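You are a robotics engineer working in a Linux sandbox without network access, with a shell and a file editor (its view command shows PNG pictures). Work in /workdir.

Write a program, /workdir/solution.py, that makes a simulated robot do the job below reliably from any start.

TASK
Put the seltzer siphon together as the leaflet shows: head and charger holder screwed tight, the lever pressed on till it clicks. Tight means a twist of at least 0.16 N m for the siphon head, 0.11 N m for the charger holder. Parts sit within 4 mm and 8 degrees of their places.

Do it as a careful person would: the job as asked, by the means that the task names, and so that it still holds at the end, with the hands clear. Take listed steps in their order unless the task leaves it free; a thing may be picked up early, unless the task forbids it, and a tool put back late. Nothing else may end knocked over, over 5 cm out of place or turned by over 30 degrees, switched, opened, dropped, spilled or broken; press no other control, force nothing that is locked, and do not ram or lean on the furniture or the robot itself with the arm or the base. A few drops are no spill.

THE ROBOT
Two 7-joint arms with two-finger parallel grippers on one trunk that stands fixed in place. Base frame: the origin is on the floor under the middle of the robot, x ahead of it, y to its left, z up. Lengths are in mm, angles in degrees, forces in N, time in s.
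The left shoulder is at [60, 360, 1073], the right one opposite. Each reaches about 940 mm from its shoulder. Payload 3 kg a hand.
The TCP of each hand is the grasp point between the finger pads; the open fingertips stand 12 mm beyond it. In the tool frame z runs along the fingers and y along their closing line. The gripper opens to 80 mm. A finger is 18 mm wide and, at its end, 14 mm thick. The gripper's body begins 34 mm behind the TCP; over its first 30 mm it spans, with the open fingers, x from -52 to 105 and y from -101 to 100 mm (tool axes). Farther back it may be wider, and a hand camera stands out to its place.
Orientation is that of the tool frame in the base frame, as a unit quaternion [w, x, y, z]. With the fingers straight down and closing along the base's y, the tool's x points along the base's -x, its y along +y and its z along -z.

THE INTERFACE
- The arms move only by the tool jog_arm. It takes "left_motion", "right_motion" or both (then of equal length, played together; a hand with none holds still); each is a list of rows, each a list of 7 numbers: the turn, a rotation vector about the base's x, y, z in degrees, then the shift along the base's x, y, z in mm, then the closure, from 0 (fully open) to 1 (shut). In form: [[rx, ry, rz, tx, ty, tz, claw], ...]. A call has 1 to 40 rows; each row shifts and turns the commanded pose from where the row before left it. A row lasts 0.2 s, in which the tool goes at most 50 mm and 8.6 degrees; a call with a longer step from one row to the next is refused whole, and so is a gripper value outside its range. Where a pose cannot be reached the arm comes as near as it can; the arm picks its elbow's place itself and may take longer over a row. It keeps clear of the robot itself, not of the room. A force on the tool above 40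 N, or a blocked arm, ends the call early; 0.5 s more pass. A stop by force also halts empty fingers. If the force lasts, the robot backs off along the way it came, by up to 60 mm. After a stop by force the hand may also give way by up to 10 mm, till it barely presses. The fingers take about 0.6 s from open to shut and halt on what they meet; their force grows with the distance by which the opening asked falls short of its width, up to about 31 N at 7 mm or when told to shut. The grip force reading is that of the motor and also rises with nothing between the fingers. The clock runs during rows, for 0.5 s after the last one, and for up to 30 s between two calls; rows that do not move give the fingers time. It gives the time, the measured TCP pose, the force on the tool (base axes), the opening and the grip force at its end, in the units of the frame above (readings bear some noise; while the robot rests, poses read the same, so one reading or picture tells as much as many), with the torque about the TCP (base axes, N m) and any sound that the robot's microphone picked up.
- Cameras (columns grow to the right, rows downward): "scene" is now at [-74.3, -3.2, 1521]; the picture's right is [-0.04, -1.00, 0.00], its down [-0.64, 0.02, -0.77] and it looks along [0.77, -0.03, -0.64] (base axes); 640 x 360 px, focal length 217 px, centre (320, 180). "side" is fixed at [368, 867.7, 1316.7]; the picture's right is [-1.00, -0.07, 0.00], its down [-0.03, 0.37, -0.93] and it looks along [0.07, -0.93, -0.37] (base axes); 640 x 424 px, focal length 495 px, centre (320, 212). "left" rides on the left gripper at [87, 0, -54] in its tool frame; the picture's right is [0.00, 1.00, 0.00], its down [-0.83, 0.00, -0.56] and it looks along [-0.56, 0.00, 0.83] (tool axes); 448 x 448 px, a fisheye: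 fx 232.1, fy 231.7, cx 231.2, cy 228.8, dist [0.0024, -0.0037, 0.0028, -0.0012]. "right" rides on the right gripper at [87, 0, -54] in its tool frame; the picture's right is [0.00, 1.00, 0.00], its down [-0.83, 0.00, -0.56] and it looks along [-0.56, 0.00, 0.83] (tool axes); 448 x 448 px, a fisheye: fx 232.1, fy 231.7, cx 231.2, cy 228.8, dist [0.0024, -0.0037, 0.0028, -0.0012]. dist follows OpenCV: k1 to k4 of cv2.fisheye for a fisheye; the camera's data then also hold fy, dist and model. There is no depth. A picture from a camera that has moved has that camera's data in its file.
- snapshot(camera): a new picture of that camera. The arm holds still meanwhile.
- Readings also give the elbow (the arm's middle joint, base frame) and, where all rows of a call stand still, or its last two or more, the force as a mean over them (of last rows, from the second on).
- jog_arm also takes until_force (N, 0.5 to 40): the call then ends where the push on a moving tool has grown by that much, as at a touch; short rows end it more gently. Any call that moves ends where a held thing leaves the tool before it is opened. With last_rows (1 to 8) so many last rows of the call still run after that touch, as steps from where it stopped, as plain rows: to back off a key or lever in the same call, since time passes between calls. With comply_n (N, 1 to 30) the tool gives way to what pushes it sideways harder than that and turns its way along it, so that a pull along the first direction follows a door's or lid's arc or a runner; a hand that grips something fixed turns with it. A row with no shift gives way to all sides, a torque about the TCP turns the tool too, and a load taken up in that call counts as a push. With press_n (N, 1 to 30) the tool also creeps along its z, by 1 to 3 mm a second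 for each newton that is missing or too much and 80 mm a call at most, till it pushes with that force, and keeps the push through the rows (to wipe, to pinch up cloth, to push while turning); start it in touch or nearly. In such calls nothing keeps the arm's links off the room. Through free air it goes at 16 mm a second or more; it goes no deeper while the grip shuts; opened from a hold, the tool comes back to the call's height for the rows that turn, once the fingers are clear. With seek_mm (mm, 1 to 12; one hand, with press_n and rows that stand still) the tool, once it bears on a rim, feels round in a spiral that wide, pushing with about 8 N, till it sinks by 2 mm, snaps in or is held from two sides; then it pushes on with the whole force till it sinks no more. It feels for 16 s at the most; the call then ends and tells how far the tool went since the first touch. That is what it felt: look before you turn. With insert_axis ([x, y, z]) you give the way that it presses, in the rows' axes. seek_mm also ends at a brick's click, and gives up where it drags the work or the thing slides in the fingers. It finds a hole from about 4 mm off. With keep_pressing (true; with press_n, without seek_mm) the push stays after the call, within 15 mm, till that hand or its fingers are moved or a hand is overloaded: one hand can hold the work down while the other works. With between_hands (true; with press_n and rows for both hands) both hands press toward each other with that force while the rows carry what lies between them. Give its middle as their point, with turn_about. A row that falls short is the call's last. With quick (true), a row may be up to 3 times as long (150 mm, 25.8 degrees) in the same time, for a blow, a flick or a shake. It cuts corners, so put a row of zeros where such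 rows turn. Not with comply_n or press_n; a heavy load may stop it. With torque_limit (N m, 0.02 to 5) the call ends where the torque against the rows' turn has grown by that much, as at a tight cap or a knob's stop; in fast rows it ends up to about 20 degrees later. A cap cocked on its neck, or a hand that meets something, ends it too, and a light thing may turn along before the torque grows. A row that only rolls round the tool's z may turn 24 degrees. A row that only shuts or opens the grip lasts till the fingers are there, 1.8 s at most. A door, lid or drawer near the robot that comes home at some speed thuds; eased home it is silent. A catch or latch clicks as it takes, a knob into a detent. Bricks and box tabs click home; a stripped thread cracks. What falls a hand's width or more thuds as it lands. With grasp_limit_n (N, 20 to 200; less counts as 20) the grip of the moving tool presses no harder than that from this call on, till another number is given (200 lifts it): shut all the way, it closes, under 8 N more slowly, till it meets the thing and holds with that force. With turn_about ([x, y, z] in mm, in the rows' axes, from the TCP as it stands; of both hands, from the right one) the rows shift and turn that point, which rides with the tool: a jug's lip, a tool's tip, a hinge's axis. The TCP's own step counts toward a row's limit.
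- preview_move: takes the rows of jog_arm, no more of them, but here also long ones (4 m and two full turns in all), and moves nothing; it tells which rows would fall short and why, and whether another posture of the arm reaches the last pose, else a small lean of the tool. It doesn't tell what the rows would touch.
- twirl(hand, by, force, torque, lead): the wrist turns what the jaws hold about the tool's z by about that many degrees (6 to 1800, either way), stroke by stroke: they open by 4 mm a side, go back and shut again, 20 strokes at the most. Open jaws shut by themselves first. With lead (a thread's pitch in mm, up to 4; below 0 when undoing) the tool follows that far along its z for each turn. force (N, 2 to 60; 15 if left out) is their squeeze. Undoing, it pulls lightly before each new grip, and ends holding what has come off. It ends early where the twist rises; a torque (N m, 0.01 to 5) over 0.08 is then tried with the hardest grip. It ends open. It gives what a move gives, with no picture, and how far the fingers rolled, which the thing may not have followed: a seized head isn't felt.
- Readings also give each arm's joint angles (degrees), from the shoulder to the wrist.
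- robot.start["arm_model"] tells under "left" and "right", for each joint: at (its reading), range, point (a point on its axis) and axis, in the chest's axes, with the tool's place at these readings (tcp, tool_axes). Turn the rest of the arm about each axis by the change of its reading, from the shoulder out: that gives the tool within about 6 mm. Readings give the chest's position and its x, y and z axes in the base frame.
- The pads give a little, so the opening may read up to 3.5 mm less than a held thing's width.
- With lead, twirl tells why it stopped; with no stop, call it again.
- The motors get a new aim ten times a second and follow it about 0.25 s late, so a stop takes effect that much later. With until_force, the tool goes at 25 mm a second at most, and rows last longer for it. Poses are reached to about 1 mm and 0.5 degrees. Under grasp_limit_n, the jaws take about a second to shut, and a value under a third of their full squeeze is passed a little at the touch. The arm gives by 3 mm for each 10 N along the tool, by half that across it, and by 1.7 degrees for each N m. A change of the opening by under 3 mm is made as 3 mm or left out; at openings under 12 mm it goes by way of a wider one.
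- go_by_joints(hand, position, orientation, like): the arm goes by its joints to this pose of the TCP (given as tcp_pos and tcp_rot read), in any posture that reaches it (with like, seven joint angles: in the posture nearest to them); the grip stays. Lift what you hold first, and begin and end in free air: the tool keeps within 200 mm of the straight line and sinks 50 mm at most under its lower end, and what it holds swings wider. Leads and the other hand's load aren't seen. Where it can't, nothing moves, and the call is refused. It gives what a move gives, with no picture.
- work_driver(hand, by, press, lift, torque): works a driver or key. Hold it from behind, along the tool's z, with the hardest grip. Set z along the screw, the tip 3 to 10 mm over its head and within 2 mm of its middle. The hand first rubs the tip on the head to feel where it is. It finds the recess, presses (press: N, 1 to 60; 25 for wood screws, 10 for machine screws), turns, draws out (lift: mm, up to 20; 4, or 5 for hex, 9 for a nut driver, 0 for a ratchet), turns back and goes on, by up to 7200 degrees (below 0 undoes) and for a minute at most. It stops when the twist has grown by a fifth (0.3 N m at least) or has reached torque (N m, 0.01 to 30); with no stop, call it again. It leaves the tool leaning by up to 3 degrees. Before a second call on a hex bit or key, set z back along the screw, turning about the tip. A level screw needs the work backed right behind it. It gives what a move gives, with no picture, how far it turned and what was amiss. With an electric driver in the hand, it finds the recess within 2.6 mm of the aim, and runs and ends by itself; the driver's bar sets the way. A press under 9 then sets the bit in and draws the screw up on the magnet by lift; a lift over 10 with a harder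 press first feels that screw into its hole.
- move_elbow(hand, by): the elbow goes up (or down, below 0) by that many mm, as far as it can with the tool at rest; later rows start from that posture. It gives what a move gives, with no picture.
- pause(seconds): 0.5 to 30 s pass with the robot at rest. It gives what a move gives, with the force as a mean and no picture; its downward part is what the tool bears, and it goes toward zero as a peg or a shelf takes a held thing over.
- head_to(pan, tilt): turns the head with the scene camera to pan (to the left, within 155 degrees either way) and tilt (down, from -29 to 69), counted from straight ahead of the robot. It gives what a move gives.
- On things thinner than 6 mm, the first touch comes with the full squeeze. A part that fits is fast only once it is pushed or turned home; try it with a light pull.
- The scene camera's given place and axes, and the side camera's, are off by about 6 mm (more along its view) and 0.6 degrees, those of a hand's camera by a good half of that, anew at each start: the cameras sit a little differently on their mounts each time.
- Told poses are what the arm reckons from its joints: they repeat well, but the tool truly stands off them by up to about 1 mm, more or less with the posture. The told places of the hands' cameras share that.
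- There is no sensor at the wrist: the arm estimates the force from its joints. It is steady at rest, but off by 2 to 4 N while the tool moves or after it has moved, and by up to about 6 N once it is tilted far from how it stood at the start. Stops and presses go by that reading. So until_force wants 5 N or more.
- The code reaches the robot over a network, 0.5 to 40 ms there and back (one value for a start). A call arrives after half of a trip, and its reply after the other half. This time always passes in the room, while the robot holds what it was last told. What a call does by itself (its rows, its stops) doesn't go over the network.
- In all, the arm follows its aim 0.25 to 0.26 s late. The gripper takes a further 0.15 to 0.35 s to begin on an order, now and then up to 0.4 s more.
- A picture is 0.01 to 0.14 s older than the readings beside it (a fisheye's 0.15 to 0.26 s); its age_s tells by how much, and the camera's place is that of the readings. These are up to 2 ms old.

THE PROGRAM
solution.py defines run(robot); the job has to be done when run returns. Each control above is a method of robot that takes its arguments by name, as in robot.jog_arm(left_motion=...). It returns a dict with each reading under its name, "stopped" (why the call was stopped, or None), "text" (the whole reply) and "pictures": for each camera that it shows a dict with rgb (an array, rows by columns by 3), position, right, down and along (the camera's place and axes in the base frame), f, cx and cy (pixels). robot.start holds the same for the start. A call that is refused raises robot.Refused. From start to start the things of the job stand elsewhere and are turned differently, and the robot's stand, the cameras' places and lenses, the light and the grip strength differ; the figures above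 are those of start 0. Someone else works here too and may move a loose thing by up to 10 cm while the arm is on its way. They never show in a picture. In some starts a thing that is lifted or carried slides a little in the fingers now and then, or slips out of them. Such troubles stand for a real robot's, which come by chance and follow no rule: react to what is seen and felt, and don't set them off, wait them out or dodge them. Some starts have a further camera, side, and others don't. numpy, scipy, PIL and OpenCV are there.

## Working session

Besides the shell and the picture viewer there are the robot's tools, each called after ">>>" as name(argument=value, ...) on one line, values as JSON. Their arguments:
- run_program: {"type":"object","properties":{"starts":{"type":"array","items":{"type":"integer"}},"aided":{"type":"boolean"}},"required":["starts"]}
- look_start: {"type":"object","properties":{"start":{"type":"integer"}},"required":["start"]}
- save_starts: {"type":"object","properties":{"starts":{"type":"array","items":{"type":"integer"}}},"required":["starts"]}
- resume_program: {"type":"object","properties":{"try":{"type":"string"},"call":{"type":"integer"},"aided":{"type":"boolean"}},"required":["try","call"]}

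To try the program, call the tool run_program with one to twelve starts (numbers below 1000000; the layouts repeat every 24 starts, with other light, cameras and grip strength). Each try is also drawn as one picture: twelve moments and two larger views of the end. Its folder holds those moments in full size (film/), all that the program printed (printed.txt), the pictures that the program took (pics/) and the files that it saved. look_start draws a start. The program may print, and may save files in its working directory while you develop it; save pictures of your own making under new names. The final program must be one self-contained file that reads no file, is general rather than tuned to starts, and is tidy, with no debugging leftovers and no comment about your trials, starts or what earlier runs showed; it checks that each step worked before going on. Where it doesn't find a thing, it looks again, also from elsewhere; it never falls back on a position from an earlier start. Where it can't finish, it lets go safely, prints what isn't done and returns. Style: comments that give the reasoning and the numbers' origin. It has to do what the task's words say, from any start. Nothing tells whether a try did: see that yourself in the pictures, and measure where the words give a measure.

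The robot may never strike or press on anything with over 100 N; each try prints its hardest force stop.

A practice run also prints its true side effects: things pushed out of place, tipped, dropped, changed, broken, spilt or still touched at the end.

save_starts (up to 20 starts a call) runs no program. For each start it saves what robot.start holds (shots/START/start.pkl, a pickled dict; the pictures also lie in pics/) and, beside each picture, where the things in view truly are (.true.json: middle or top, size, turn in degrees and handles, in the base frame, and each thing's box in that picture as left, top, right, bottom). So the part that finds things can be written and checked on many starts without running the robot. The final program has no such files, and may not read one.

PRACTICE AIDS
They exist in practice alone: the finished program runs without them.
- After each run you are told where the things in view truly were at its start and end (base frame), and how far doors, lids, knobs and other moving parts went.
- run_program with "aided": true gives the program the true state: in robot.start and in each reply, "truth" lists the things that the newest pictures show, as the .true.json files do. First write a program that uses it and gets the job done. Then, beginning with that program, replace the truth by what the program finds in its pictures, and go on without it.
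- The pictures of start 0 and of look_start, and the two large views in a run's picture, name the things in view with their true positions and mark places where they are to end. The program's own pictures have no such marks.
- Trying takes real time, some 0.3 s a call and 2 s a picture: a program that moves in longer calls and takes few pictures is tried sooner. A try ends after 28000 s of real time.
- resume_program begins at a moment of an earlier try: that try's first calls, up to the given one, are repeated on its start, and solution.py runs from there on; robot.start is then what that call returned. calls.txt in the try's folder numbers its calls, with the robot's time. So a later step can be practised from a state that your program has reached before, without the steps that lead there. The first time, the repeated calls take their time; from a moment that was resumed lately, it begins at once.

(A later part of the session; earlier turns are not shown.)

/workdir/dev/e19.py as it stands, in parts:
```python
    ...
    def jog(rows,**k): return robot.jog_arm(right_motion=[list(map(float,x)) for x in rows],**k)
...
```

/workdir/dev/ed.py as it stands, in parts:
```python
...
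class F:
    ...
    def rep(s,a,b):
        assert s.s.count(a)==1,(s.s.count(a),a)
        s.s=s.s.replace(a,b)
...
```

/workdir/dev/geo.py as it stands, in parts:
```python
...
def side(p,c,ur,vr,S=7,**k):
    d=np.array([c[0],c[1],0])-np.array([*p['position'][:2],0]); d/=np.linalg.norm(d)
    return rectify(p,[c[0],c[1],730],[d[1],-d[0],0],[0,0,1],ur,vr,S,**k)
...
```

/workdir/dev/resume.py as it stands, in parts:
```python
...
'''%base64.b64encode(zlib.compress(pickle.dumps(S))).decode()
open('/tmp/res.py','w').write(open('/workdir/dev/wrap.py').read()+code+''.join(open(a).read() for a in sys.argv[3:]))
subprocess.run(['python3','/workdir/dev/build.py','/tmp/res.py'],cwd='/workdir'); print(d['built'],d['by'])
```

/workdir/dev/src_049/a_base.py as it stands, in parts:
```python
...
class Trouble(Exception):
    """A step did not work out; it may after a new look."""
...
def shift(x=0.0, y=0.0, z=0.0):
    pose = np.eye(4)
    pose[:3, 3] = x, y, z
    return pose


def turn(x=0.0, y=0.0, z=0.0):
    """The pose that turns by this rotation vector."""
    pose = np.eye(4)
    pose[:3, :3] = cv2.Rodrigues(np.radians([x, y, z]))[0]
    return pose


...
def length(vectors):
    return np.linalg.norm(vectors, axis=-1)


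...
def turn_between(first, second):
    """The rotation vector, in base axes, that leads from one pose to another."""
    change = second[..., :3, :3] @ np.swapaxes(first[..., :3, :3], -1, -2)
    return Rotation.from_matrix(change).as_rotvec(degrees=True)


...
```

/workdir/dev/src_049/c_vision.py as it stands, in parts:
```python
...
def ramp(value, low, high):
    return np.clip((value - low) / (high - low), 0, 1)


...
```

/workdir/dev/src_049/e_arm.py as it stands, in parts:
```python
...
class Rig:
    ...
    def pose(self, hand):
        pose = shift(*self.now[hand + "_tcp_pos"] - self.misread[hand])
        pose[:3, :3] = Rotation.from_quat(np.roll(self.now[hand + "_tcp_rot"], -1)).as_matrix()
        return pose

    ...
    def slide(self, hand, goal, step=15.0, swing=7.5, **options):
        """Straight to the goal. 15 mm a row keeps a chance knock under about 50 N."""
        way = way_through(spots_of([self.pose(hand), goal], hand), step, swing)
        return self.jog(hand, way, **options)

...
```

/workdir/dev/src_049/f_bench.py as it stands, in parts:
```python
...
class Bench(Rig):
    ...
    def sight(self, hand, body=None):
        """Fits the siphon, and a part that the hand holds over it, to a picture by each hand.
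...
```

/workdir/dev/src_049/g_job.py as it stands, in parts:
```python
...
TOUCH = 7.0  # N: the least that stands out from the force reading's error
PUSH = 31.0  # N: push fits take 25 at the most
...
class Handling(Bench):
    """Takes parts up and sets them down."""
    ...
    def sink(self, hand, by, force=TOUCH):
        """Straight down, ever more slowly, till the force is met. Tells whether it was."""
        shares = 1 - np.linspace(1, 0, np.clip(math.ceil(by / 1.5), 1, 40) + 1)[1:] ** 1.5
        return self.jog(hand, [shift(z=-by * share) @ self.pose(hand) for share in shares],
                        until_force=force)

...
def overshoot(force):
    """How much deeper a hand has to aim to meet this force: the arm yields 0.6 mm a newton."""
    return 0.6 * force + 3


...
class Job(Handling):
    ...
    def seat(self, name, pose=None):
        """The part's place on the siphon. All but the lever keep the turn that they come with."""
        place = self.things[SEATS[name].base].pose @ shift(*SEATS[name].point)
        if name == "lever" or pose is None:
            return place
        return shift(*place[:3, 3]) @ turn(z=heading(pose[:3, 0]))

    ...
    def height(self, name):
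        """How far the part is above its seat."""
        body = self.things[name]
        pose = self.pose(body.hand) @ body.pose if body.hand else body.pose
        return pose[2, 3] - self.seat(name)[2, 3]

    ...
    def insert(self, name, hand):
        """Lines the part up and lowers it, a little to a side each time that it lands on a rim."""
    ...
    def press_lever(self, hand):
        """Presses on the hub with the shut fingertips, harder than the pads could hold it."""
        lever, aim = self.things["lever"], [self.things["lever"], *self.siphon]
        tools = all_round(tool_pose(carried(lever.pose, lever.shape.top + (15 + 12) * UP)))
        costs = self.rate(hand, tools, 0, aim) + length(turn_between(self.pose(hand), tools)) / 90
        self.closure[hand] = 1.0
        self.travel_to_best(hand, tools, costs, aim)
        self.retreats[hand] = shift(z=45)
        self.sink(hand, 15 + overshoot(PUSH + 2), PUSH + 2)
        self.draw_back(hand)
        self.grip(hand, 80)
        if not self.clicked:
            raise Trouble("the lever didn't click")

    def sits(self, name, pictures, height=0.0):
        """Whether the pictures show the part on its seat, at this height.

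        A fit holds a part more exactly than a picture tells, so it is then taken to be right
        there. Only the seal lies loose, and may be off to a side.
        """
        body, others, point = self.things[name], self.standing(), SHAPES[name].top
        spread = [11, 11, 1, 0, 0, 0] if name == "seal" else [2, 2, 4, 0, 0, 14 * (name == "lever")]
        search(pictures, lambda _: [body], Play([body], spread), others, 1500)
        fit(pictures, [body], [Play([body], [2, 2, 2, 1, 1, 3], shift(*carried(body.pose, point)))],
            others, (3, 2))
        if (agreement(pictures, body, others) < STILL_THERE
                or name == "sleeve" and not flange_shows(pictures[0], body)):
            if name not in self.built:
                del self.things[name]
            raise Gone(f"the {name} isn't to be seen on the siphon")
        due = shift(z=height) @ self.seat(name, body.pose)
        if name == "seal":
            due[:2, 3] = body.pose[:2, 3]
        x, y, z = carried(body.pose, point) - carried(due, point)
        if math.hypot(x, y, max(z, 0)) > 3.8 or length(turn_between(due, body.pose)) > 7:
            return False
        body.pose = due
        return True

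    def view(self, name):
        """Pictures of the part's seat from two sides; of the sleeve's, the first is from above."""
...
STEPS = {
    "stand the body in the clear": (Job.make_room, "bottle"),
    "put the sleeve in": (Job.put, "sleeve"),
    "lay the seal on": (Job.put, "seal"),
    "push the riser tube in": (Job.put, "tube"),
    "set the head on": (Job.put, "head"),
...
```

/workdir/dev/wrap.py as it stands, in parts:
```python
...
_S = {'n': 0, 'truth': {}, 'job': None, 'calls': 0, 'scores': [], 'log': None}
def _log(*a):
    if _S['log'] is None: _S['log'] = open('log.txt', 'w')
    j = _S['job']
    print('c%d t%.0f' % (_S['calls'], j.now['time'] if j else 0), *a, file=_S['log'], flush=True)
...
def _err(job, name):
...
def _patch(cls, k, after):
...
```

```bash
cd /workdir && cat > /tmp/ed1.py <<'EOF'
import sys; sys.path.insert(0,'/workdir/dev')
from ed import F
with F('src/g_job.py') as f:
    f.rep('''        """Presses on the hub with the shut fingertips, harder than the pads could hold it."""
''','''        """Presses on the hub with the shut fingertips, harder than the pads could hold it.

        Left loose on its pin the lever swings by some degrees, and the click makes it fast.
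        So the fingertips first bear on it lightly and turn it straight.
        """
''')
    f.rep('''length(turn_between(self.pose(hand), tools)) / 90
''','''length(turn_between(self.pose(hand), tools)) / 90
        costs += 4 * ramp(tools[:, :3, 0] @ lever.pose[:3, 0], 0.2, 0.8)  # its bar would be hidden
''')
    f.rep('''        self.sink(hand, 15 + overshoot(PUSH + 2), PUSH + 2)
''','''        self.sink(hand, 15 + overshoot(TOUCH))
        self.jog(hand, [], rest=5, press_n=TOUCH)
        for looks in range(4):
            self.make_out("lever", self.sight(hand))
            askew = turn_between(self.seat("lever"), lever.pose)[2]
            if abs(askew) < 2 + looks:
                break
            self.slide(hand, self.pose(hand) @ turn(z=askew), swing=1, rest=2, press_n=TOUCH)
            lever.pose = self.seat("lever")
        else:
            raise Trouble("the lever can't be turned straight")
        self.sink(hand, overshoot(PUSH), PUSH + 2 - TOUCH)
''')
    f.rep('''    def sits(self, name, pictures, height=0.0):
        """Whether the pictures show the part on its seat, at this height.

        A fit holds a part more exactly than a picture tells, so it is then taken to be right
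        there. Only the seal lies loose, and may be off to a side.
        """
        body, others''','''    def make_out(self, name, pictures):
        """Fits a part that is on the siphon to the pictures."""
        body, others''')
    f.rep('''isn't to be seen on the siphon")
''','''isn't to be seen on the siphon")

    def sits(self, name, pictures, height=0.0):
        """Whether the pictures show the part on its seat, at this height.

        A fit holds a part more exactly than a picture tells, so it is then taken to be right
        there. Only the seal lies loose, and may be off to a side.
        """
        self.make_out(name, pictures)
        body, point = self.things[name], SHAPES[name].top
''')
EOF
python3 /tmp/ed1.py; for f in runs/04[0-7]*/log.txt runs/039*/log.txt; do echo -n "${f:5:12} "; grep "inspect tube" $f | tail -1 | cut -d' ' -f4- | cut -c1-150; done | head -50
```

```text
040_start132 inspect tube err[ 0.  -0.4 -0.2] True off [-0.4 -0.9 -0.6] turn 1.2 [0.8]
040_start135 inspect tube err[-1.3 -1.1 -0.2] True off [ 0.5 -0.5 -0.7] turn 1.2 [0.82]
040_start138 040_start139 040_start140 040_start141 inspect tube err[ 1.3 -2.  -0.2] True off [ 0.7  1.5 -0.7] turn 0.4 [0.75]
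040_start142 inspect tube err[-0.8 -0.9 -0.2] True off [ 1.5  0.9 -0.1] turn 0.3 [0.8]
040_start143 inspect tube err[ 2.2 -0.  -0.2] True off [-1.2  0.5 -0.3] turn 0.2 [0.85]
041_start0/l 041_start1/l 041_start10/ 041_start11/ 041_start2/l 041_start3/l 041_start4/l 041_start5/l 041_start6/l 041_start7/l 041_start8/l 041_start9/l 042_start135 inspect tube err[ 0.3 -2.6 -0.2] True off [-1.   0.5  0. ] turn 0.5 [0.81]
042_start138 inspect tube err[ 1.   0.  -0.2] True off [-0.3  0.2 -1.3] turn 1.1 [0.73]
042_start139 inspect tube err[ 0.7 -0.9 -0.2] True off [-0.6 -0.5 -2. ] turn 1.0 [0.65]
042_start140 inspect tube err[ 0.6  0.  -0.2] True off [-0.9  0.9 -0. ] turn 0.3 [0.84]
042_start144 inspect tube err[ 0.5 -1.7 -0.2] True off [ 0.3 -0.2 -1.3] turn 0.8 [0.74]
042_start145 inspect tube err[ 0.5 -1.7 -0.2] True off [-0.3  1.5 -2.4] turn 0.4 [0.71]
042_start146 inspect tube err[ 4.6 -3.5 -0.2] True off [-2.1  0.8 -2.2] turn 0.1 [0.6]
042_start147 inspect tube err[-1.5  2.  -0.2] True off [-0.3 -1.2 -0.4] turn 1.2 [0.81]
043_start0/l 043_start12/ inspect tube err[ 1.3  0.4 -0.2] True off [ 0.1 -1.7 -0.8] turn 0.7 [0.85]
043_start16/ 043_start20/ inspect tube err[-0.2 -0.  -0.2] True off [-0.4  0.6  0.8] turn 0.8 [0.79]
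043_start3/l inspect tube err[ 0.7  1.7 -0.2] True off [ 0.6 -0.8 -1.4] turn 1.3 [0.82]
043_start5/l inspect tube err[-0.3 -2.2 -0.2] True off [-0.2  0.7 -1.2] turn 0.7 [0.84]
043_start7/l inspect tube err[-2.2 -0.9 -0.2] True off [ 3.2 -0.6 -0.8] turn 1.0 [0.88]
043_start9/l 044_start1/l inspect tube err[ 0.9  1.3 -0.2] True off [-0.5  0.9  0.1] turn 0.4 [0.87]
044_start16/ inspect tube err[ 1.4 -2.3 -0.2] True off [-0.7  0.6  0.5] turn 0.9 [0.89]
044_start21/ inspect tube err[-0.2 -3.2 -0.2] True off [-0.5 -0.5  0.5] turn 0.8 [0.88]
044_start4/l 044_start8/l inspect tube err[-1.1  1.8 -0.2] True off [ 0.1 -0.6 -0.3] turn 0.4 [0.89]
044_start9/l inspect tube err[ 0.3 -1.1 -0.2] True off [ 0.6 -0.6 -0.1] turn 0.2 [0.83]
046_start150 046_start157 inspect tube err[ 4.7 -2.4 -0.2] True off [-3.5  0.2 -0.8] turn 0.1 [0.82]
046_start159 inspect tube err[-2.8 -0.1 -0.2] True off [ 1.6 -0.  -0.9] turn 0.6 [0.78]
046_start160 inspect tube err[-1.3  0.5 -0.2] True off [ 1.2 -1.3 -0.6] turn 0.3 [0.77]
046_start161 046_start162 046_start163 inspect tube err[ 1.2 -0.2 -0.2] True off [-0.2 -0.  -1.2] turn 1.2 [0.72]
046_start164 047_start159 inspect tube err[ 0.9 -0.5 -0.2] True off [-0.4  1.4 -1. ] turn 1.0 [0.8]
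047_start165 inspect tube err[-1.6 -0.1 -0.2] True off [ 0.7  0.4 -0.7] turn 0.4 [0.88]
047_start166 inspect tube err[ 0.7 -4.2 -0.2] True off [ 1.5  3.4 -0.3] turn 0.4 [0.78]
047_start167 039_start127 inspect tube err[-0.6 -1.1 -0.2] True off [ 0.7  0.3 -0.6] turn 0.6 [0.79]
039_start128 inspect tube err[-2.1 -0.4 -0.2] True off [ 0.6  0.3 -1.1] turn 1.0 [0.75]
039_start129 inspect tube err[-0.5 -1.7 -0.2] True off [ 1.5  0.5 -0.5] turn 0.6 [0.81]
039_start130 inspect tube err[ 0.3  0.1 -0.2] True off [ 1.4 -0.  -0.6] turn 0.5 [0.64]
039_start131 inspect tube err[-0.5  0.2 -0.2] True off [ 0.7 -0.1 -1.7] turn 0.5 [0.7]
039_start132 inspect tube err[-1.1 -0.4 -0.2] True off [ 0.5  0.1 -0.9] turn 1.0 [0.84]
039_start133 inspect tube err[-1.5  0.2 -0.2] True off [ 1.8 -0.3 -0.4] turn 0.9 [0.82]
039_start134 inspect tube err[-0.4  1.3 -0.2] True off [-0.4 -1.  -0.9] turn 1.1 [0.76]
039_start135 inspect tube err[-3.5  1.  -0.2] True off [ 2.8 -2.1 -0. ] turn 0.5 [0.83]
039_start136 inspect tube err[-0.7  0.8 -0.2] True off [ 1.5  0.4 -0.4] turn 0.3 [0.76]
039_start137 inspect tube err[ 0.1  2.5 -0.2] True off [ 0.3 -1.   0.6] turn 0.5 [0.85]
039_start138 inspect tube err[-1.1  0.3 -0.2] True off [ 1.6 -0.8 -1. ] turn 0.7 [0.73]
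```

```bash
cd /workdir && grep -n "make_out" src/g_job.py; for r in 042_start146 046_start157 047_start166 039_start135; do echo == $r; grep -B7 -A14 "inspect tube" runs/$r/log.txt | grep -v -E "confirm|took|plan" | cut -c1-190 | head -18; done
```

```text
609:            self.make_out("lever", self.sight(hand))
623:    def make_out(self, name, pictures):
642:        self.make_out(name, pictures)
== 042_start146
c101 t177 take tube right cost 1.4 at [833.6   8.5 915.7  33.8  -0.3 -24. ] op 11.2 24.3
c106 t184  sight k26 bottle err[ 1.9  0.4 -0.2] | tube err[ 2.5  0.8 -0.7] slid [ 0.8  0.1 -0.4 -0.  -0.3 -0.1] [0.82, 0.82, 0.8, 0.82, 0.8, 0.83, 0.8]
c110 t187  sight k27 bottle err[ 1.3 -0.1 -0.2] | tube err[ 1.6  0.2 -0.4] slid [ 0.5  0.5 -0.1  0.  -0.4 -0.1] [0.84, 0.84, 0.79, 0.85, 0.78, 0.85, 0.78]
c112 t188    ! r stopped in row 40 (right hand): the force on the tool changed by as much as was asked; the commanded pose now   F [-0.4, -0.6, 5.9] 
c112 t198  sank [np.float64(-1.6)] at [598.2 122.2 935.   38.7  -0.1 -24.2] op 11.2
c117 t202  sight k28 bottle err[ 0.6  0.5 -0.2] |  [0.88]
c117 t202  inspect tube err[ 4.6 -3.5 -0.2] True off [-2.1  0.8 -2.2] turn 0.1 [0.6]
c126 t221 take head left cost 1.2 at [739.7 -65.1 762.  -33.6  -0.1 -11.9] op 46.5 24.7
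c131 t230  sight k31 bottle err[-1.1  1.7 -0.2] | head err[ 0.6 -0.9  0.9] dyaw -0.9 slid [ 0.2 -0.4  1.4 -0.5 -0.4 -0.2] [0.6, 0.68, 0.75, 0.68, 0.75, 0.7, 0.76, 0.68, 0.74, 0.7, 0.76, 0.39
c135 t234  sight k32 bottle err[ 0.9  0.1 -0.2] | head err[ 2.  -0.8  1. ] dyaw -1.3 lean 0.4/1 slid [-0.6  0.4  1.  -0.3 -0.1 -0.6] [0.89, 0.72, 0.78, 0.72, 0.79, 0.72, 0.79]
c139 t237  sight k33 bottle err[ 0.5 -0.2 -0.2] | head err[ 0.5 -0.3  1.1] dyaw -2.1 slid [-0.6  0.2  1.1 -0.2  0.1 -1.4] [0.9, 0.68, 0.78, 0.68, 0.78, 0.67, 0.78]
c141 t239    ! l stopped in row 12 (left hand): the force on the tool changed by as much as was asked; the commanded pose now l  F [-0.1, 1.2, -0.5] 
c141 t242  sank [np.float64(12.9)] at [597.3 123.  940.2 -22.7  -0.1 -12.1] op 46.2
c144 t244  sight k34 bottle err[ 0.2  0.1 -0.2] | head err[ 1.9 -0.9  1.4] dyaw -1.2 lean 5.3/5 slid [ 0.6 -1.1  1.3 -4.2 -3.5 -1.6] [0.9, 0.78, 0.77, 0.78, 0.77, 0.81, 0.77, 0.81, 0.78, 0.7
c148 t248  sight k35 bottle err[ 1.   0.2 -0.2] | head err[ 1.7 -0.3  1.7] dyaw -0.6 lean 0.8/1 slid [ 0.9 -1.6  1.5 -4.9 -4.  -1.9] [0.88, 0.78, 0.8, 0.8, 0.79, 0.79, 0.79]
c152 t251  sight k36 bottle err[ 1.2 -0.1 -0.2] | head err[2.1 0.  0.9] dyaw -0.8 lean 0.7/1 slid [ 0.9 -1.6  1.5 -5.2 -4.1 -2.1] [0.88, 0.72, 0.78, 0.73, 0.77, 0.72, 0.77, 0.7, 0.76, 0.48, 
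c155 t253  sight k37 bottle err[ 1.3 -0.5 -0.2] | head err[ 1.7 -0.8  1.5] dyaw -1.7 lean 0.2/2 slid [ 0.7 -1.4  1.2 -5.2 -3.9 -2. ] [0.89, 0.69, 0.76, 0.68, 0.74, 0.67, 0.75, 0.68, 0.75, 0.
c157 t255    ! l stopped in row 6 (left hand): the force on the tool changed by as much as was asked; the commanded pose now li  F [0.2, 1.5, 1.0] 
== 046_start157
c144 t296 take tube left cost 0.6 at [ 773.7  144.2  913.2 -103.8   -0.   -12.1] op 11.1 40.7
c149 t304  sight k35 bottle err[ 0.4 -3.  -0.2] | tube err[-0.5 -2.3  2.6] lean 0.8/1 slid [-0.5  1.3  2.6  0.3 -0.3  0.1] [0.87, 0.89, 0.82, 0.89, 0.82, 0.87, 0.81]
c153 t307  sight k36 bottle err[ 0.4 -2.8 -0.2] | tube err[ 0.1 -2.2  2.3] slid [-0.4  1.3  1.9  0.3 -0.5  0.2] [0.88, 0.88, 0.86, 0.88, 0.87, 0.88, 0.87]
c155 t308    ! l stopped in row 40 (left hand): the force on the tool changed by as much as was asked; the commanded pose now l  F [-0.1, -0.7, 2.6] 
c155 t318  sank [np.float64(1.9)] at [ 601.4 -157.8  933.9  -94.3    0.9  -12.6] op 11.1
c160 t322  sight k37 bottle err[ 0.3 -1.4 -0.2] |  [0.89]
c160 t322  inspect tube err[-0.2 -1.6 -0.9] False off [-4.  -0.6 -0.7] turn 0.4 [0.78]
c160 t322 PRINT tube: the tube doesn't sit in its place
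c183 t367 survey k45 missing [] edge 534.0 strangers 17392 bottle err[-1.1 -0.8 -0.2]; rack@[772.  143.9 730. ]; seal err[ 2.9 -1.8  0.5]; peg@[595.9  -9.8 730. ]; tube err[-1.5 -0.6 -0.9]; 
c187 t396  sight k46 bottle err[ 1.7 -2.3 -0.2] |  [0.92]
c187 t396  inspect tube err[ 4.7 -2.3 -0.2] True off [-3.6  0.  -0.6] turn 0.4 [0.82]
c189 t396  sight k47 bottle err[ 1.7 -2.4 -0.2] |  [0.91]
c189 t396  inspect tube err[ 4.7 -2.4 -0.2] True off [-3.5  0.2 -0.8] turn 0.1 [0.82]
c198 t414 take head right cost 2.1 at [ 650.9 -244.7  762.4  129.4   -0.   -23.7] op 45.9 41.0
c203 t424  sight k50 bottle err[-1.  -0.9 -0.2] | head err[ 0.2 -2.   2.3] dyaw -3.0 lean 3.1/4 slid [-1.3 -1.2  1.  -2.   1.9 -1.2] [0.88, 0.71, 0.74, 0.71, 0.74, 0.71, 0.75, 0.71, 0.74, 0.
c207 t429  sight k51 bottle err[-1.1 -0.9 -0.2] | head err[-1.3 -0.7  1.7] dyaw -2.4 lean 0.3/1 slid [-0.9 -0.8  0.6 -1.9  2.1 -0.2] [0.89, 0.7, 0.73, 0.71, 0.74, 0.7, 0.73, 0.71, 0.74, 0.68
c211 t433  sight k52 bottle err[-0.8 -0.8 -0.2] | head err[-1.7 -0.2  1.2] dyaw -0.2 lean 0.6/1 slid [-0.7 -0.4  0.3 -1.4  1.8  1.9] [0.91, 0.67, 0.71, 0.67, 0.71, 0.67, 0.71, 0.66, 0.7, 0.6
c213 t436    ! r stopped in row 6 (right hand): the force on the tool changed by as much as was asked; the commanded pose now l  F [1.5, -1.0, 1.6] 
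== 047_start166
c223 t502  sight k58 bottle@[645.3 120.3 730. ] | tube@[643.2 120.3 942.9] slid [-1.   1.2  0.4  0.1  0.3  0.3] [0.88, 0.79, 0.84, 0.79, 0.84, 0.79, 0.84]
c227 t505  sight k59 bottle@[645.4 120.2 730. ] | tube@[644.7 119.3 922.5] slid [-0.5  1.3  0.5  0.2  0.2  0.1] [0.89, 0.78, 0.82, 0.79, 0.82, 0.79, 0.82]
c230 t506  sight k60 bottle@[645.6 120.2 730. ] | tube@[645.6 121.9 922.9] slid [-0.5  0.9  0.6  0.   0.2  0.2] [0.89, 0.8, 0.84, 0.8, 0.84, 0.8, 0.84]
c233 t507  sight k61 bottle@[645.2 119.4 730. ] | tube@[645.1 121.  922.9] slid [-0.5  1.   0.7  0.   0.2  0.3] [0.9, 0.8, 0.84, 0.8, 0.84, 0.8, 0.84]
c235 t508    ! l stopped in row 39 (left hand): the force on the tool changed by as much as was asked; the commanded pose now l  F [0.2, 1.1, 3.3] 
c235 t518  sank [np.float64(-0.8)] at [644.4 119.7 935.  -19.4  -0.  -24.5] op 11.2
c240 t521  sight k62 bottle err[ 1.7 -0.2 -0.2] |  [0.92]
c240 t521  inspect tube err[ 0.7 -4.2 -0.2] True off [ 1.5  3.4 -0.3] turn 0.4 [0.78]
c244 t530 take head right cost 1.2 at [ 776.4 -267.2  836.5   10.6   -0.1  -12. ] op 68.0 0.1
c244 t530 PRINT head: the head isn't where it was
c267 t575 survey k71 missing [] edge 586.0 strangers 19084 bottle err[ 0.6  1.1 -0.2]; rack@[852.9  61.7 730. ]; peg@[724.6  14.2 730. ]; tube err[-0.4 -2.9 -0.2]; head err[ 1.7 -1.9  0.3] d
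c274 t610 take head right cost 1.3 at [ 726.6 -280.6  761.9  103.2   -0.    -0.3] op 46.1 33.0
c279 t619  sight k74 bottle err[ 1.4  2.5 -0.2] | head err[ 0.5  0.2 -0.1] dyaw -1.7 slid [ 0.9 -1.2 -0.2 -0.5 -0.1 -2.1] [0.76, 0.64, 0.77, 0.64, 0.77, 0.66, 0.77, 0.66, 0.77, 0.65, 0.77, 0
c283 t623  sight k75 bottle err[ 0.5 -0.1 -0.2] | head err[ 0.4 -0.5  1. ] dyaw -1.3 lean 0.4/1 slid [ 0.4 -0.7  0.9 -1.  -0.6 -1.8] [0.93, 0.8, 0.83, 0.8, 0.82, 0.79, 0.82]
c287 t626  sight k76 bottle err[ 0.8 -0.3 -0.2] | head err[ 1.3  0.1 -0.1] dyaw -1.3 lean 0.8/2 slid [ 0.5 -0.6  0.3 -0.4 -0.2 -1.8] [0.93, 0.69, 0.82, 0.7, 0.82, 0.71, 0.83]
c289 t627    ! r stopped in row 8 (right hand): the force on the tool changed by as much as was asked; the commanded pose now l  F [-0.9, -0.7, 0.1] 
c289 t630  sank [np.float64(19.6)] at [645.3 118.7 947.8  94.6  -0.4   0.3] op 46.1
c292 t632  sight k77 bottle err[ 1.6  2.6 -0.2] | head err[ 1.4 -0.3 -1.1] dyaw -1.7 lean 6.3/7 slid [ 2.2 -2.6  0.1 -5.3 -4.5 -2.5] [0.76, 0.62, 0.78, 0.61, 0.77, 0.62, 0.78, 0.62, 0.71, 0.
== 039_start135
c92 t165 take tube left cost 0.2 at [810.3 211.8 912.7  -5.3   0.2   0.4] op 11.1 41.7
c97 t174  sight k23 bottle err[-0.4 -0.7 -0.2] | tube err[-0.5 -0.9  0.7] slid [-0.4 -0.4  1.3 -0.3  0.   0.4] [0.89, 0.79, 0.79]
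c101 t178  sight k24 bottle err[-0.4 -0.8 -0.2] | tube err[-0.5 -1.2  0.8] lean 0.7/0 slid [-0.2 -1.   1.7 -0.7 -0.1  0.4] [0.89, 0.8, 0.8]
c104 t179  sight k25 bottle err[ 0.2 -1.1 -0.2] | tube err[-0.6 -1.6  1.5] slid [-0.3 -0.8  1.9 -0.6 -0.1  0.7] [0.89, 0.8, 0.8]
c106 t180    ! l stopped in row 38 (left hand): the force on the tool changed by as much as was asked; the commanded pose now l  F [-1.2, -0.4, 1.3] 
c106 t189  sank [np.float64(0.9)] at [603.   -0.5 933.  -19.9   0.1   0.1] op 11.1
c110 t192  sight k26 bottle err[-0.2 -1.9 -0.2] |  [0.92]
c110 t192  inspect tube err[-3.5  1.  -0.2] True off [ 2.8 -2.1 -0. ] turn 0.5 [0.83]
c119 t208 take head right cost 1.5 at [ 689.5 -332.8  762.3  -76.    -0.    -0.2] op 46.2 41.8
c124 t218  sight k29 bottle err[-0.3 -1.3 -0.2] | head err[-1.2 -0.3  1.2] dyaw 0.1 lean 0.8/0 slid [ 1.1 -0.9  1.5  0.5  0.4  0.4] [0.91, 0.76, 0.76, 0.71, 0.75, 0.53, 0.58]
c128 t222  sight k30 bottle err[-0.2 -1.3 -0.2] | head err[-1.1 -0.9  1.3] dyaw 0.4 lean 0.2/1 slid [ 0.8 -0.6  1.   0.7  0.4  0.7] [0.92, 0.85, 0.85]
c132 t225  sight k31 bottle err[-0.2 -1.2 -0.2] | head err[-1.2 -0.7  0.5] dyaw -0.1 lean 0.4/1 slid [ 0.7 -0.5  0.8  0.6  0.2  0.2] [0.92, 0.83, 0.83]
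c134 t226    ! r stopped in row 16 (right hand): the force on the tool changed by as much as was asked; the commanded pose now   F [-0.8, 0.5, -0.5] 
c134 t230  sank [np.float64(7.0)] at [599.3   2.4 934.7 -12.3   0.2   0.6] op 45.9
c138 t233  sight k32 bottle err[-0.1 -0.4 -0.2] |  [0.96]
c138 t233  inspect head err[-0.5 -0.4  0.7] dyaw -0.4 True off [-0.8  0.6  6.2] turn 0.6 [0.86]
c157 t274  stroke head turned 190 tight False z 980.0 [-0.03, -0.1]
```

```bash
cd /workdir && cat > dev/weak.py <<'EOF'

# dev: the jaws' push is too weak, and the lever is left askew
_sink1 = Handling.sink
def _weak(self, hand, by, force=TOUCH):
    if sys._getframe(1).f_code.co_name == 'push_lever' and force == PUSH:
        r = _sink1(self, hand, by, 7)
        by = [0, 5, -5, 9, -9][int(self.things['bottle'].pose[0, 3] * 100) % 5]; _log('ASKEW', by)
        if by: self.slide(hand, shift(*self.seat('lever')[:3, 3]) @ turn(z=by) @ shift(*-self.seat('lever')[:3, 3]) @ self.pose(hand), swing=2)
        return r
    return _sink1(self, hand, by, force)
Handling.sink = _weak
_patch(Job, 'make_out', lambda s, r, n, *a: n == 'lever' and _log(' made out', _err(s, n), 'askew %.1f' % turn_between(s.seat(n), s.things[n].pose)[2], 'true', _S['truth']['lever']['yaw'] - _S['truth']['head']['yaw'], _S['scores']))
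for _k in list(STEPS)[7:10]: del STEPS[_k]
EOF
cat dev/wrap.py dev/weak.py > /tmp/x.py && python3 dev/build.py /tmp/x.py && python3 -c "import solution" && sed -n 590,655p src/g_job.py
```

```text
        body.pose = shift(z=SEATS[name].rest) @ self.seat(name, body.pose)
        return hand

    def press_lever(self, hand):
        """Presses on the hub with the shut fingertips, harder than the pads could hold it.

        Left loose on its pin the lever swings by some degrees, and the click makes it fast.
        So the fingertips first bear on it lightly and turn it straight.
        """
        lever, aim = self.things["lever"], [self.things["lever"], *self.siphon]
        tools = all_round(tool_pose(carried(lever.pose, lever.shape.top + (15 + 12) * UP)))
        costs = self.rate(hand, tools, 0, aim) + length(turn_between(self.pose(hand), tools)) / 90
        costs += 4 * ramp(tools[:, :3, 0] @ lever.pose[:3, 0], 0.2, 0.8)  # its bar would be hidden
        self.closure[hand] = 1.0
        self.travel_to_best(hand, tools, costs, aim)
        self.retreats[hand] = shift(z=45)
        self.sink(hand, 15 + overshoot(TOUCH))
        self.jog(hand, [], rest=5, press_n=TOUCH)
        for looks in range(4):
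            self.make_out("lever", self.sight(hand))
            askew = turn_between(self.seat("lever"), lever.pose)[2]
            if abs(askew) < 2 + looks:
                break
            self.slide(hand, self.pose(hand) @ turn(z=askew), swing=1, rest=2, press_n=TOUCH)
            lever.pose = self.seat("lever")
        else:
            raise Trouble("the lever can't be turned straight")
        self.sink(hand, overshoot(PUSH), PUSH + 2 - TOUCH)
        self.draw_back(hand)
        self.grip(hand, 80)
        if not self.clicked:
            raise Trouble("the lever didn't click")

    def make_out(self, name, pictures):
        """Fits a part that is on the siphon to the pictures."""
        body, others, point = self.things[name], self.standing(), SHAPES[name].top
        spread = [11, 11, 1, 0, 0, 0] if name == "seal" else [2, 2, 4, 0, 0, 14 * (name == "lever")]
        search(pictures, lambda _: [body], Play([body], spread), others, 1500)
        fit(pictures, [body], [Play([body], [2, 2, 2, 1, 1, 3], shift(*carried(body.pose, point)))],
            others, (3, 2))
        if (agreement(pictures, body, others) < STILL_THERE
                or name == "sleeve" and not flange_shows(pictures[0], body)):
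            if name not in self.built:
                del self.things[name]
            raise Gone(f"the {name} isn't to be seen on the siphon")

    def sits(self, name, pictures, height=0.0):
        """Whether the pictures show the part on its seat, at this height.

        A fit holds a part more exactly than a picture tells, so it is then taken to be right
        there. Only the seal lies loose, and may be off to a side.
        """
        self.make_out(name, pictures)
        body, point = self.things[name], SHAPES[name].top
        due = shift(z=height) @ self.seat(name, body.pose)
        if name == "seal":
            due[:2, 3] = body.pose[:2, 3]
        x, y, z = carried(body.pose, point) - carried(due, point)
        if math.hypot(x, y, max(z, 0)) > 3.8 or length(turn_between(due, body.pose)) > 7:
            return False
        body.pose = due
        return True

    def view(self, name):
        """Pictures of the part's seat from two sides; of the sleeve's, the first is from above."""
        top = carried(self.seat(name), SHAPES[name].top)
```

>>> run_program(starts=[179,138,1,5,8,16], aided=true)

```text
start 179: the program ran to its end; ended at 438 s after 236 calls; force stops 0; side effects: none; picture: runs/052_start179/film.png
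truly, at the start (base frame, mm): siphon body middle [773.0, -188.0, 819.0], turned -16.0 degrees; neck sleeve middle [771.0, 63.0, 779.0], turned -87.0 degrees; red seal middle [631.0, -161.0, 752.0], turned -117.0 degrees; riser tube middle [774.0, 8.0, 825.0], turned -87.0 degrees; soda charger middle [830.0, -270.0, 762.0], turned -20.0 degrees; siphon head middle [708.0, -463.0, 762.0], turned -144.0 degrees; siphon lever middle [630.0, -330.0, 738.0], turned -164.0 degrees; charger holder middle [725.0, -305.0, 746.0], turned 148.0 degrees; drying peg middle [631.0, -161.0, 743.0], turned -117.0 degrees; drying block middle [774.0, 8.0, 750.0], turned -87.0 degrees; gold-rimmed coupe middle [735.0, 255.0, 774.0], turned -90.0 degrees
truly, at the end (base frame, mm): siphon body middle [637.0, 0.0, 819.0], turned 28.0 degrees; neck sleeve middle [636.0, 0.0, 882.0], turned -112.0 degrees; red seal middle [636.0, -1.0, 914.0], turned -123.0 degrees; riser tube middle [637.0, -1.0, 846.0], turned -90.0 degrees; soda charger middle [830.0, -270.0, 762.0], turned -20.0 degrees; siphon head middle [659.0, -10.0, 928.0], turned -59.0 degrees; siphon lever middle [626.0, 18.0, 959.0], turned -59.0 degrees; charger holder middle [725.0, -305.0, 746.0], turned 148.0 degrees; gold-rimmed coupe middle [635.0, 445.0, 774.0], turned -90.0 degrees; gold-rimmed coupe middle [635.0, 350.0, 774.0], turned -90.0 degrees; gold-rimmed coupe middle [735.0, 445.0, 774.0], turned -90.0 degrees; gold-rimmed coupe middle [735.0, 350.0, 774.0], turned -90.0 degrees; gold-rimmed coupe middle [735.0, 255.0, 774.0], turned -90.0 degrees; drying peg middle [631.0, -161.0, 743.0], turned -117.0 degrees
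The head is tight: 0.42 N m after 729 degrees.
The siphon is put together.

start 138: the program ran to its end; ended at 494 s after 265 calls; force stops 0; side effects: none; picture: runs/052_start138/film.png
truly, at the start (base frame, mm): siphon body middle [658.0, 66.0, 819.0], turned 74.0 degrees; neck sleeve middle [812.0, 189.0, 779.0], turned -80.0 degrees; red seal middle [739.0, 145.0, 752.0], turned -104.0 degrees; riser tube middle [822.0, 135.0, 825.0], turned -80.0 degrees; soda charger middle [775.0, 16.0, 762.0], turned -93.0 degrees; siphon head middle [697.0, -265.0, 762.0], turned 176.0 degrees; siphon lever middle [730.0, -132.0, 738.0], turned -171.0 degrees; charger holder middle [809.0, -61.0, 746.0], turned 70.0 degrees; gold-rimmed coupe middle [735.0, 455.0, 774.0], turned -90.0 degrees; gold-rimmed coupe middle [635.0, 550.0, 774.0], turned -90.0 degrees; gold-rimmed coupe middle [735.0, 550.0, 774.0], turned -90.0 degrees; drying peg middle [739.0, 145.0, 743.0], turned -104.0 degrees; gold-rimmed coupe middle [635.0, 645.0, 774.0], turned -90.0 degrees; gold-rimmed coupe middle [835.0, 550.0, 774.0], turned -90.0 degrees
truly, at the end (base frame, mm): siphon body middle [598.0, 42.0, 819.0], turned 66.0 degrees; neck sleeve middle [598.0, 43.0, 882.0], turned -91.0 degrees; red seal middle [598.0, 43.0, 914.0], turned -112.0 degrees; riser tube middle [598.0, 43.0, 846.0], turned -74.0 degrees; soda charger middle [775.0, 16.0, 762.0], turned -93.0 degrees; siphon head middle [585.0, 22.0, 928.0], turned -158.0 degrees; siphon lever middle [617.0, 50.0, 959.0], turned -158.0 degrees; charger holder middle [809.0, -61.0, 746.0], turned 70.0 degrees; gold-rimmed coupe middle [635.0, 550.0, 774.0], turned -90.0 degrees; dark shelf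 ring middle [660.0, -500.0, 747.0], turned -90.0 degrees; gold-rimmed coupe middle [735.0, 455.0, 774.0], turned -90.0 degrees; shelf rest middle [660.0, -500.0, 736.0], turned -90.0 degrees; gold-rimmed coupe middle [735.0, 550.0, 774.0], turned -90.0 degrees; gold-rimmed coupe middle [635.0, 645.0, 774.0], turned -90.0 degrees
head: the head isn't where it was
The head is tight: 0.52 N m after 731 degrees.
The siphon is put together.

start 1: the program ran to its end; ended at 467 s after 251 calls; force stops 0; side effects: none; picture: runs/052_start1/film.png
truly, at the start (base frame, mm): siphon body middle [680.0, 179.0, 819.0], turned -62.0 degrees; neck sleeve middle [824.0, 193.0, 779.0], turned -81.0 degrees; red seal middle [607.0, 28.0, 752.0], turned -105.0 degrees; riser tube middle [832.0, 139.0, 825.0], turned -81.0 degrees; soda charger middle [782.0, -88.0, 762.0], turned -5.0 degrees; siphon head middle [728.0, -274.0, 762.0], turned 157.0 degrees; siphon lever middle [875.0, -193.0, 738.0], turned -82.0 degrees; charger holder middle [777.0, -379.0, 746.0], turned -56.0 degrees; gold-rimmed coupe middle [635.0, 450.0, 774.0], turned -90.0 degrees; gold-rimmed coupe middle [735.0, 355.0, 774.0], turned -90.0 degrees; gold-rimmed coupe middle [735.0, 450.0, 774.0], turned -90.0 degrees; gold-rimmed coupe middle [635.0, 545.0, 774.0], turned -90.0 degrees; drying peg middle [607.0, 28.0, 743.0], turned -105.0 degrees; gold-rimmed coupe middle [735.0, 545.0, 774.0], turned -90.0 degrees
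truly, at the end (base frame, mm): siphon body middle [599.0, 141.0, 819.0], turned -63.0 degrees; neck sleeve middle [599.0, 141.0, 882.0], turned -88.0 degrees; red seal middle [599.0, 142.0, 914.0], turned -113.0 degrees; riser tube middle [599.0, 141.0, 846.0], turned -84.0 degrees; soda charger middle [782.0, -88.0, 762.0], turned -5.0 degrees; siphon head middle [576.0, 144.0, 928.0], turned 135.0 degrees; siphon lever middle [613.0, 125.0, 959.0], turned 132.0 degrees; charger holder middle [777.0, -379.0, 746.0], turned -56.0 degrees; gold-rimmed coupe middle [635.0, 450.0, 774.0], turned -90.0 degrees; gold-rimmed coupe middle [635.0, 545.0, 774.0], turned -90.0 degrees; gold-rimmed coupe middle [735.0, 355.0, 774.0], turned -90.0 degrees; gold-rimmed coupe middle [735.0, 450.0, 774.0], turned -90.0 degrees; gold-rimmed coupe middle [735.0, 545.0, 774.0], turned -90.0 degrees; dark shelf ring middle [660.0, -600.0, 747.0], turned -90.0 degrees; shelf rest middle [660.0, -600.0, 736.0], turned -90.0 degrees
The head is tight: 0.47 N m after 723 degrees.
The siphon is put together.

start 5: the program ran to its end; ended at 450 s after 244 calls; force stops 0; side effects: none; picture: runs/052_start5/film.png
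truly, at the start (base frame, mm): siphon body middle [765.0, -4.0, 819.0], turned -49.0 degrees; neck sleeve middle [766.0, 212.0, 779.0], turned -67.0 degrees; red seal middle [662.0, 47.0, 752.0], turned -117.0 degrees; riser tube middle [788.0, 162.0, 825.0], turned -67.0 degrees; soda charger middle [823.0, -91.0, 762.0], turned -166.0 degrees; siphon head middle [651.0, -91.0, 762.0], turned -178.0 degrees; siphon lever middle [687.0, 147.0, 738.0], turned -61.0 degrees; charger holder middle [765.0, -147.0, 746.0], turned -75.0 degrees; drying peg middle [662.0, 47.0, 743.0], turned -117.0 degrees; gold-rimmed coupe middle [735.0, 405.0, 774.0], turned -90.0 degrees; gold-rimmed coupe middle [635.0, 500.0, 774.0], turned -90.0 degrees; drying block middle [788.0, 162.0, 750.0], turned -67.0 degrees
truly, at the end (base frame, mm): siphon body middle [612.0, -17.0, 819.0], turned -47.0 degrees; neck sleeve middle [613.0, -17.0, 882.0], turned -46.0 degrees; red seal middle [613.0, -16.0, 914.0], turned -98.0 degrees; riser tube middle [613.0, -17.0, 846.0], turned -58.0 degrees; soda charger middle [823.0, -91.0, 762.0], turned -166.0 degrees; siphon head middle [589.0, -14.0, 928.0], turned 137.0 degrees; siphon lever middle [628.0, -31.0, 959.0], turned 137.0 degrees; charger holder middle [765.0, -147.0, 746.0], turned -75.0 degrees; gold-rimmed coupe middle [635.0, 500.0, 774.0], turned -90.0 degrees; gold-rimmed coupe middle [735.0, 405.0, 774.0], turned -90.0 degrees; gold-rimmed coupe middle [635.0, 595.0, 774.0], turned -90.0 degrees; gold-rimmed coupe middle [735.0, 500.0, 774.0], turned -90.0 degrees; dark shelf ring middle [660.0, -550.0, 747.0], turned -90.0 degrees; shelf rest middle [660.0, -550.0, 736.0], turned -90.0 degrees; gold-rimmed coupe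 middle [735.0, 595.0, 774.0], turned -90.0 degrees
The head is tight: 0.58 N m after 729 degrees.
The siphon is put together.

start 8: the program ran to its end; ended at 431 s after 233 calls; force stops 0; side effects: none; picture: runs/052_start8/film.png
truly, at the start (base frame, mm): siphon body middle [649.0, -303.0, 819.0], turned 19.0 degrees; neck sleeve middle [768.0, 68.0, 779.0], turned -67.0 degrees; red seal middle [682.0, 49.0, 752.0], turned -84.0 degrees; riser tube middle [789.0, 17.0, 825.0], turned -67.0 degrees; soda charger middle [828.0, 151.0, 762.0], turned -146.0 degrees; siphon head middle [796.0, -276.0, 762.0], turned 94.0 degrees; siphon lever middle [685.0, -160.0, 738.0], turned 66.0 degrees; charger holder middle [776.0, -113.0, 746.0], turned 12.0 degrees; gold-rimmed coupe middle [635.0, 545.0, 774.0], turned -90.0 degrees; gold-rimmed coupe middle [635.0, 450.0, 774.0], turned -90.0 degrees
truly, at the end (base frame, mm): siphon body middle [600.0, 161.0, 819.0], turned 109.0 degrees; neck sleeve middle [601.0, 161.0, 882.0], turned -61.0 degrees; riser tube middle [601.0, 160.0, 846.0], turned -46.0 degrees; soda charger middle [828.0, 151.0, 762.0], turned -146.0 degrees; siphon head middle [584.0, 178.0, 928.0], turned 98.0 degrees; siphon lever middle [603.0, 140.0, 959.0], turned 98.0 degrees; charger holder middle [776.0, -113.0, 746.0], turned 12.0 degrees; gold-rimmed coupe middle [635.0, 450.0, 774.0], turned -90.0 degrees; gold-rimmed coupe middle [635.0, 545.0, 774.0], turned -90.0 degrees; gold-rimmed coupe middle [735.0, 355.0, 774.0], turned -90.0 degrees; gold-rimmed coupe middle [735.0, 450.0, 774.0], turned -90.0 degrees; gold-rimmed coupe middle [735.0, 545.0, 774.0], turned -90.0 degrees; dark shelf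 ring middle [660.0, -600.0, 747.0], turned -90.0 degrees; shelf rest middle [660.0, -600.0, 736.0], turned -90.0 degrees
The head is tight: 0.43 N m after 717 degrees.
The siphon is put together.

start 16: the program ran to its end; ended at 423 s after 237 calls; force stops 0; side effects: none; picture: runs/052_start16/film.png
truly, at the start (base frame, mm): siphon body middle [781.0, -70.0, 819.0], turned 165.0 degrees; neck sleeve middle [796.0, 212.0, 779.0], turned -79.0 degrees; red seal middle [678.0, 146.0, 752.0], turned -96.0 degrees; riser tube middle [807.0, 158.0, 825.0], turned -79.0 degrees; soda charger middle [581.0, 73.0, 762.0], turned -16.0 degrees; siphon head middle [660.0, -35.0, 762.0], turned 110.0 degrees; siphon lever middle [648.0, -269.0, 738.0], turned -58.0 degrees; charger holder middle [875.0, -104.0, 746.0], turned -174.0 degrees; drying peg middle [678.0, 146.0, 743.0], turned -96.0 degrees; gold-rimmed coupe middle [735.0, 405.0, 774.0], turned -90.0 degrees
truly, at the end (base frame, mm): siphon body middle [715.0, 42.0, 819.0], turned -154.0 degrees; neck sleeve middle [715.0, 42.0, 882.0], turned -84.0 degrees; red seal middle [716.0, 41.0, 914.0], turned -100.0 degrees; riser tube middle [716.0, 41.0, 846.0], turned -67.0 degrees; soda charger middle [581.0, 73.0, 762.0], turned -16.0 degrees; siphon head middle [700.0, 61.0, 928.0], turned 93.0 degrees; siphon lever middle [715.0, 21.0, 959.0], turned 91.0 degrees; charger holder middle [875.0, -104.0, 746.0], turned -174.0 degrees; gold-rimmed coupe middle [635.0, 500.0, 774.0], turned -90.0 degrees; gold-rimmed coupe middle [735.0, 405.0, 774.0], turned -90.0 degrees; gold-rimmed coupe middle [635.0, 595.0, 774.0], turned -90.0 degrees; gold-rimmed coupe middle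 [735.0, 500.0, 774.0], turned -90.0 degrees; dark shelf ring middle [660.0, -550.0, 747.0], turned -90.0 degrees; shelf rest middle [660.0, -550.0, 736.0], turned -90.0 degrees; gold-rimmed coupe middle [735.0, 595.0, 774.0], turned -90.0 degrees
The head is tight: 0.69 N m after 718 degrees.
The siphon is put together.
```

```bash
cd /workdir; for f in runs/052*/log.txt; do echo == $f; sed -n '/ASKEW/,$p' $f | grep -E "ASKEW|made out|snap|inspect lever" | cut -c1-170 | sed 's/the force on the tool changed by as much as was asked; the commanded pose now//'; done
```

```text
== runs/052_start1/log.txt
c229 t431 ASKEW -5
c237 t443  made out lever err[ 0.4 -0.5 -2.4] dyaw 3.8 askew -2.4 true -6.0 [0.59]
c240 t445  made out lever err[-0.  -0.2 -2. ] dyaw 3.5 askew 0.0 true -3.0 [0.59]
c241 t445    ! l stopped in row 10 (left hand):  l snap F [-0.2, 0.1, -1.2] 
c249 t462  made out lever err[ 3.2 -1.1 -2.1] dyaw 1.3 askew -3.3 true -3.0 [0.8]
c249 t462  inspect lever err[ 3.9  0.3 -0.5] dyaw 4.6 True off [ 0.1 -0.5 -1.5] turn 3.3 [0.8]
== runs/052_start138/log.txt
c243 t457 ASKEW -5
c251 t469  made out lever err[-0.3 -0.7 -0.7] dyaw -0.0 askew -3.6 true -3.0 [0.65]
c254 t471  made out lever err[-1.2  0.  -1.4] dyaw -1.2 lean 1.9/0 askew -1.6 true 0.0 [0.65]
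c255 t471    ! r stopped in row 11 (right hand):   snap F [-0.4, 1.2, 1.7] 
c263 t489  made out lever err[ 0.6 -0.5 -1.2] dyaw 0.2 lean 1.7/0 askew -1.5 true 0.0 [0.82]
c263 t489  inspect lever err[ 0.9 -0.4 -0.5] dyaw 1.6 True off [-0.8  0.4 -1.3] turn 2.2 [0.82]
== runs/052_start16/log.txt
c215 t387 ASKEW -9
c223 t397  made out lever err[ 2.2 -0.8 -0.9] dyaw -0.1 askew -7.0 true -9.0 [0.76]
c226 t400  made out lever err[ 2.  -0.8 -1.1] dyaw -0.2 askew -0.6 true -2.0 [0.7]
c227 t400    ! r stopped in row 12 (right hand):   snap F [-2.1, -0.4, 4.4] 
c235 t418  made out lever err[ 1.3 -0.6 -1.5] dyaw 0.1 askew -0.4 true -2.0 [0.8]
c235 t418  inspect lever err[ 1.5 -1.  -0.5] dyaw 0.5 True off [ 0.1  0.5 -1.1] turn 0.8 [0.8]
== runs/052_start179/log.txt
c214 t398 ASKEW -9
c222 t410  made out lever err[-0.4  1.3 -1.2] dyaw -1.1 askew -6.8 true -6.0 [0.77]
c225 t412  made out lever err[-0.8  1.2 -1.2] dyaw -0.8 askew 0.1 true 0.0 [0.74]
c226 t412    ! r stopped in row 11 (right hand):   snap F [1.4, -1.3, 3.0] 
c234 t431  made out lever err[ 0.7 -0.6 -1.7] dyaw 0.2 askew 0.8 true 0.0 [0.8]
c234 t431  inspect lever err[ 0.6 -0.9 -0.5] dyaw -0.6 True off [ 0.4  0.4 -1.2] turn 0.9 [0.8]
== runs/052_start5/log.txt
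c221 t406 ASKEW 9
c229 t416  made out lever err[-0.  -0.9 -2. ] dyaw 0.3 askew 8.6 true 9.0 [0.75]
c232 t419  made out lever err[-0.2 -0.3 -2.1] dyaw 0.3 askew -0.1 true 0.0 [0.74]
c233 t419    ! l stopped in row 10 (left hand):  l snap F [1.1, 1.9, 3.3] 
c242 t444  made out lever err[ 2.3 -1.5 -1.7] dyaw 1.0 askew 1.6 true 0.0 [0.73]
c242 t444  inspect lever err[ 1.6 -1.8 -0.5] dyaw -0.6 True off [ 0.3 -0.2 -1.2] turn 1.6 [0.73]
== runs/052_start8/log.txt
c215 t399 ASKEW 0
c222 t407  made out lever err[-1.3 -1.2 -1.5] dyaw 1.1 askew 0.8 true -1.0 [0.67]
c223 t407    ! r stopped in row 13 (right hand):   snap F [-0.7, 0.1, 2.9] 
c231 t426  made out lever err[ 1.5 -1.8 -1.4] dyaw -0.6 lean 0.8/0 askew -1.4 true 0.0 [0.79]
c231 t426  inspect lever err[ 1.8 -1.7 -0.5] dyaw 0.8 True off [ 0.1  0.1 -1.1] turn 1.6 [0.79]
```

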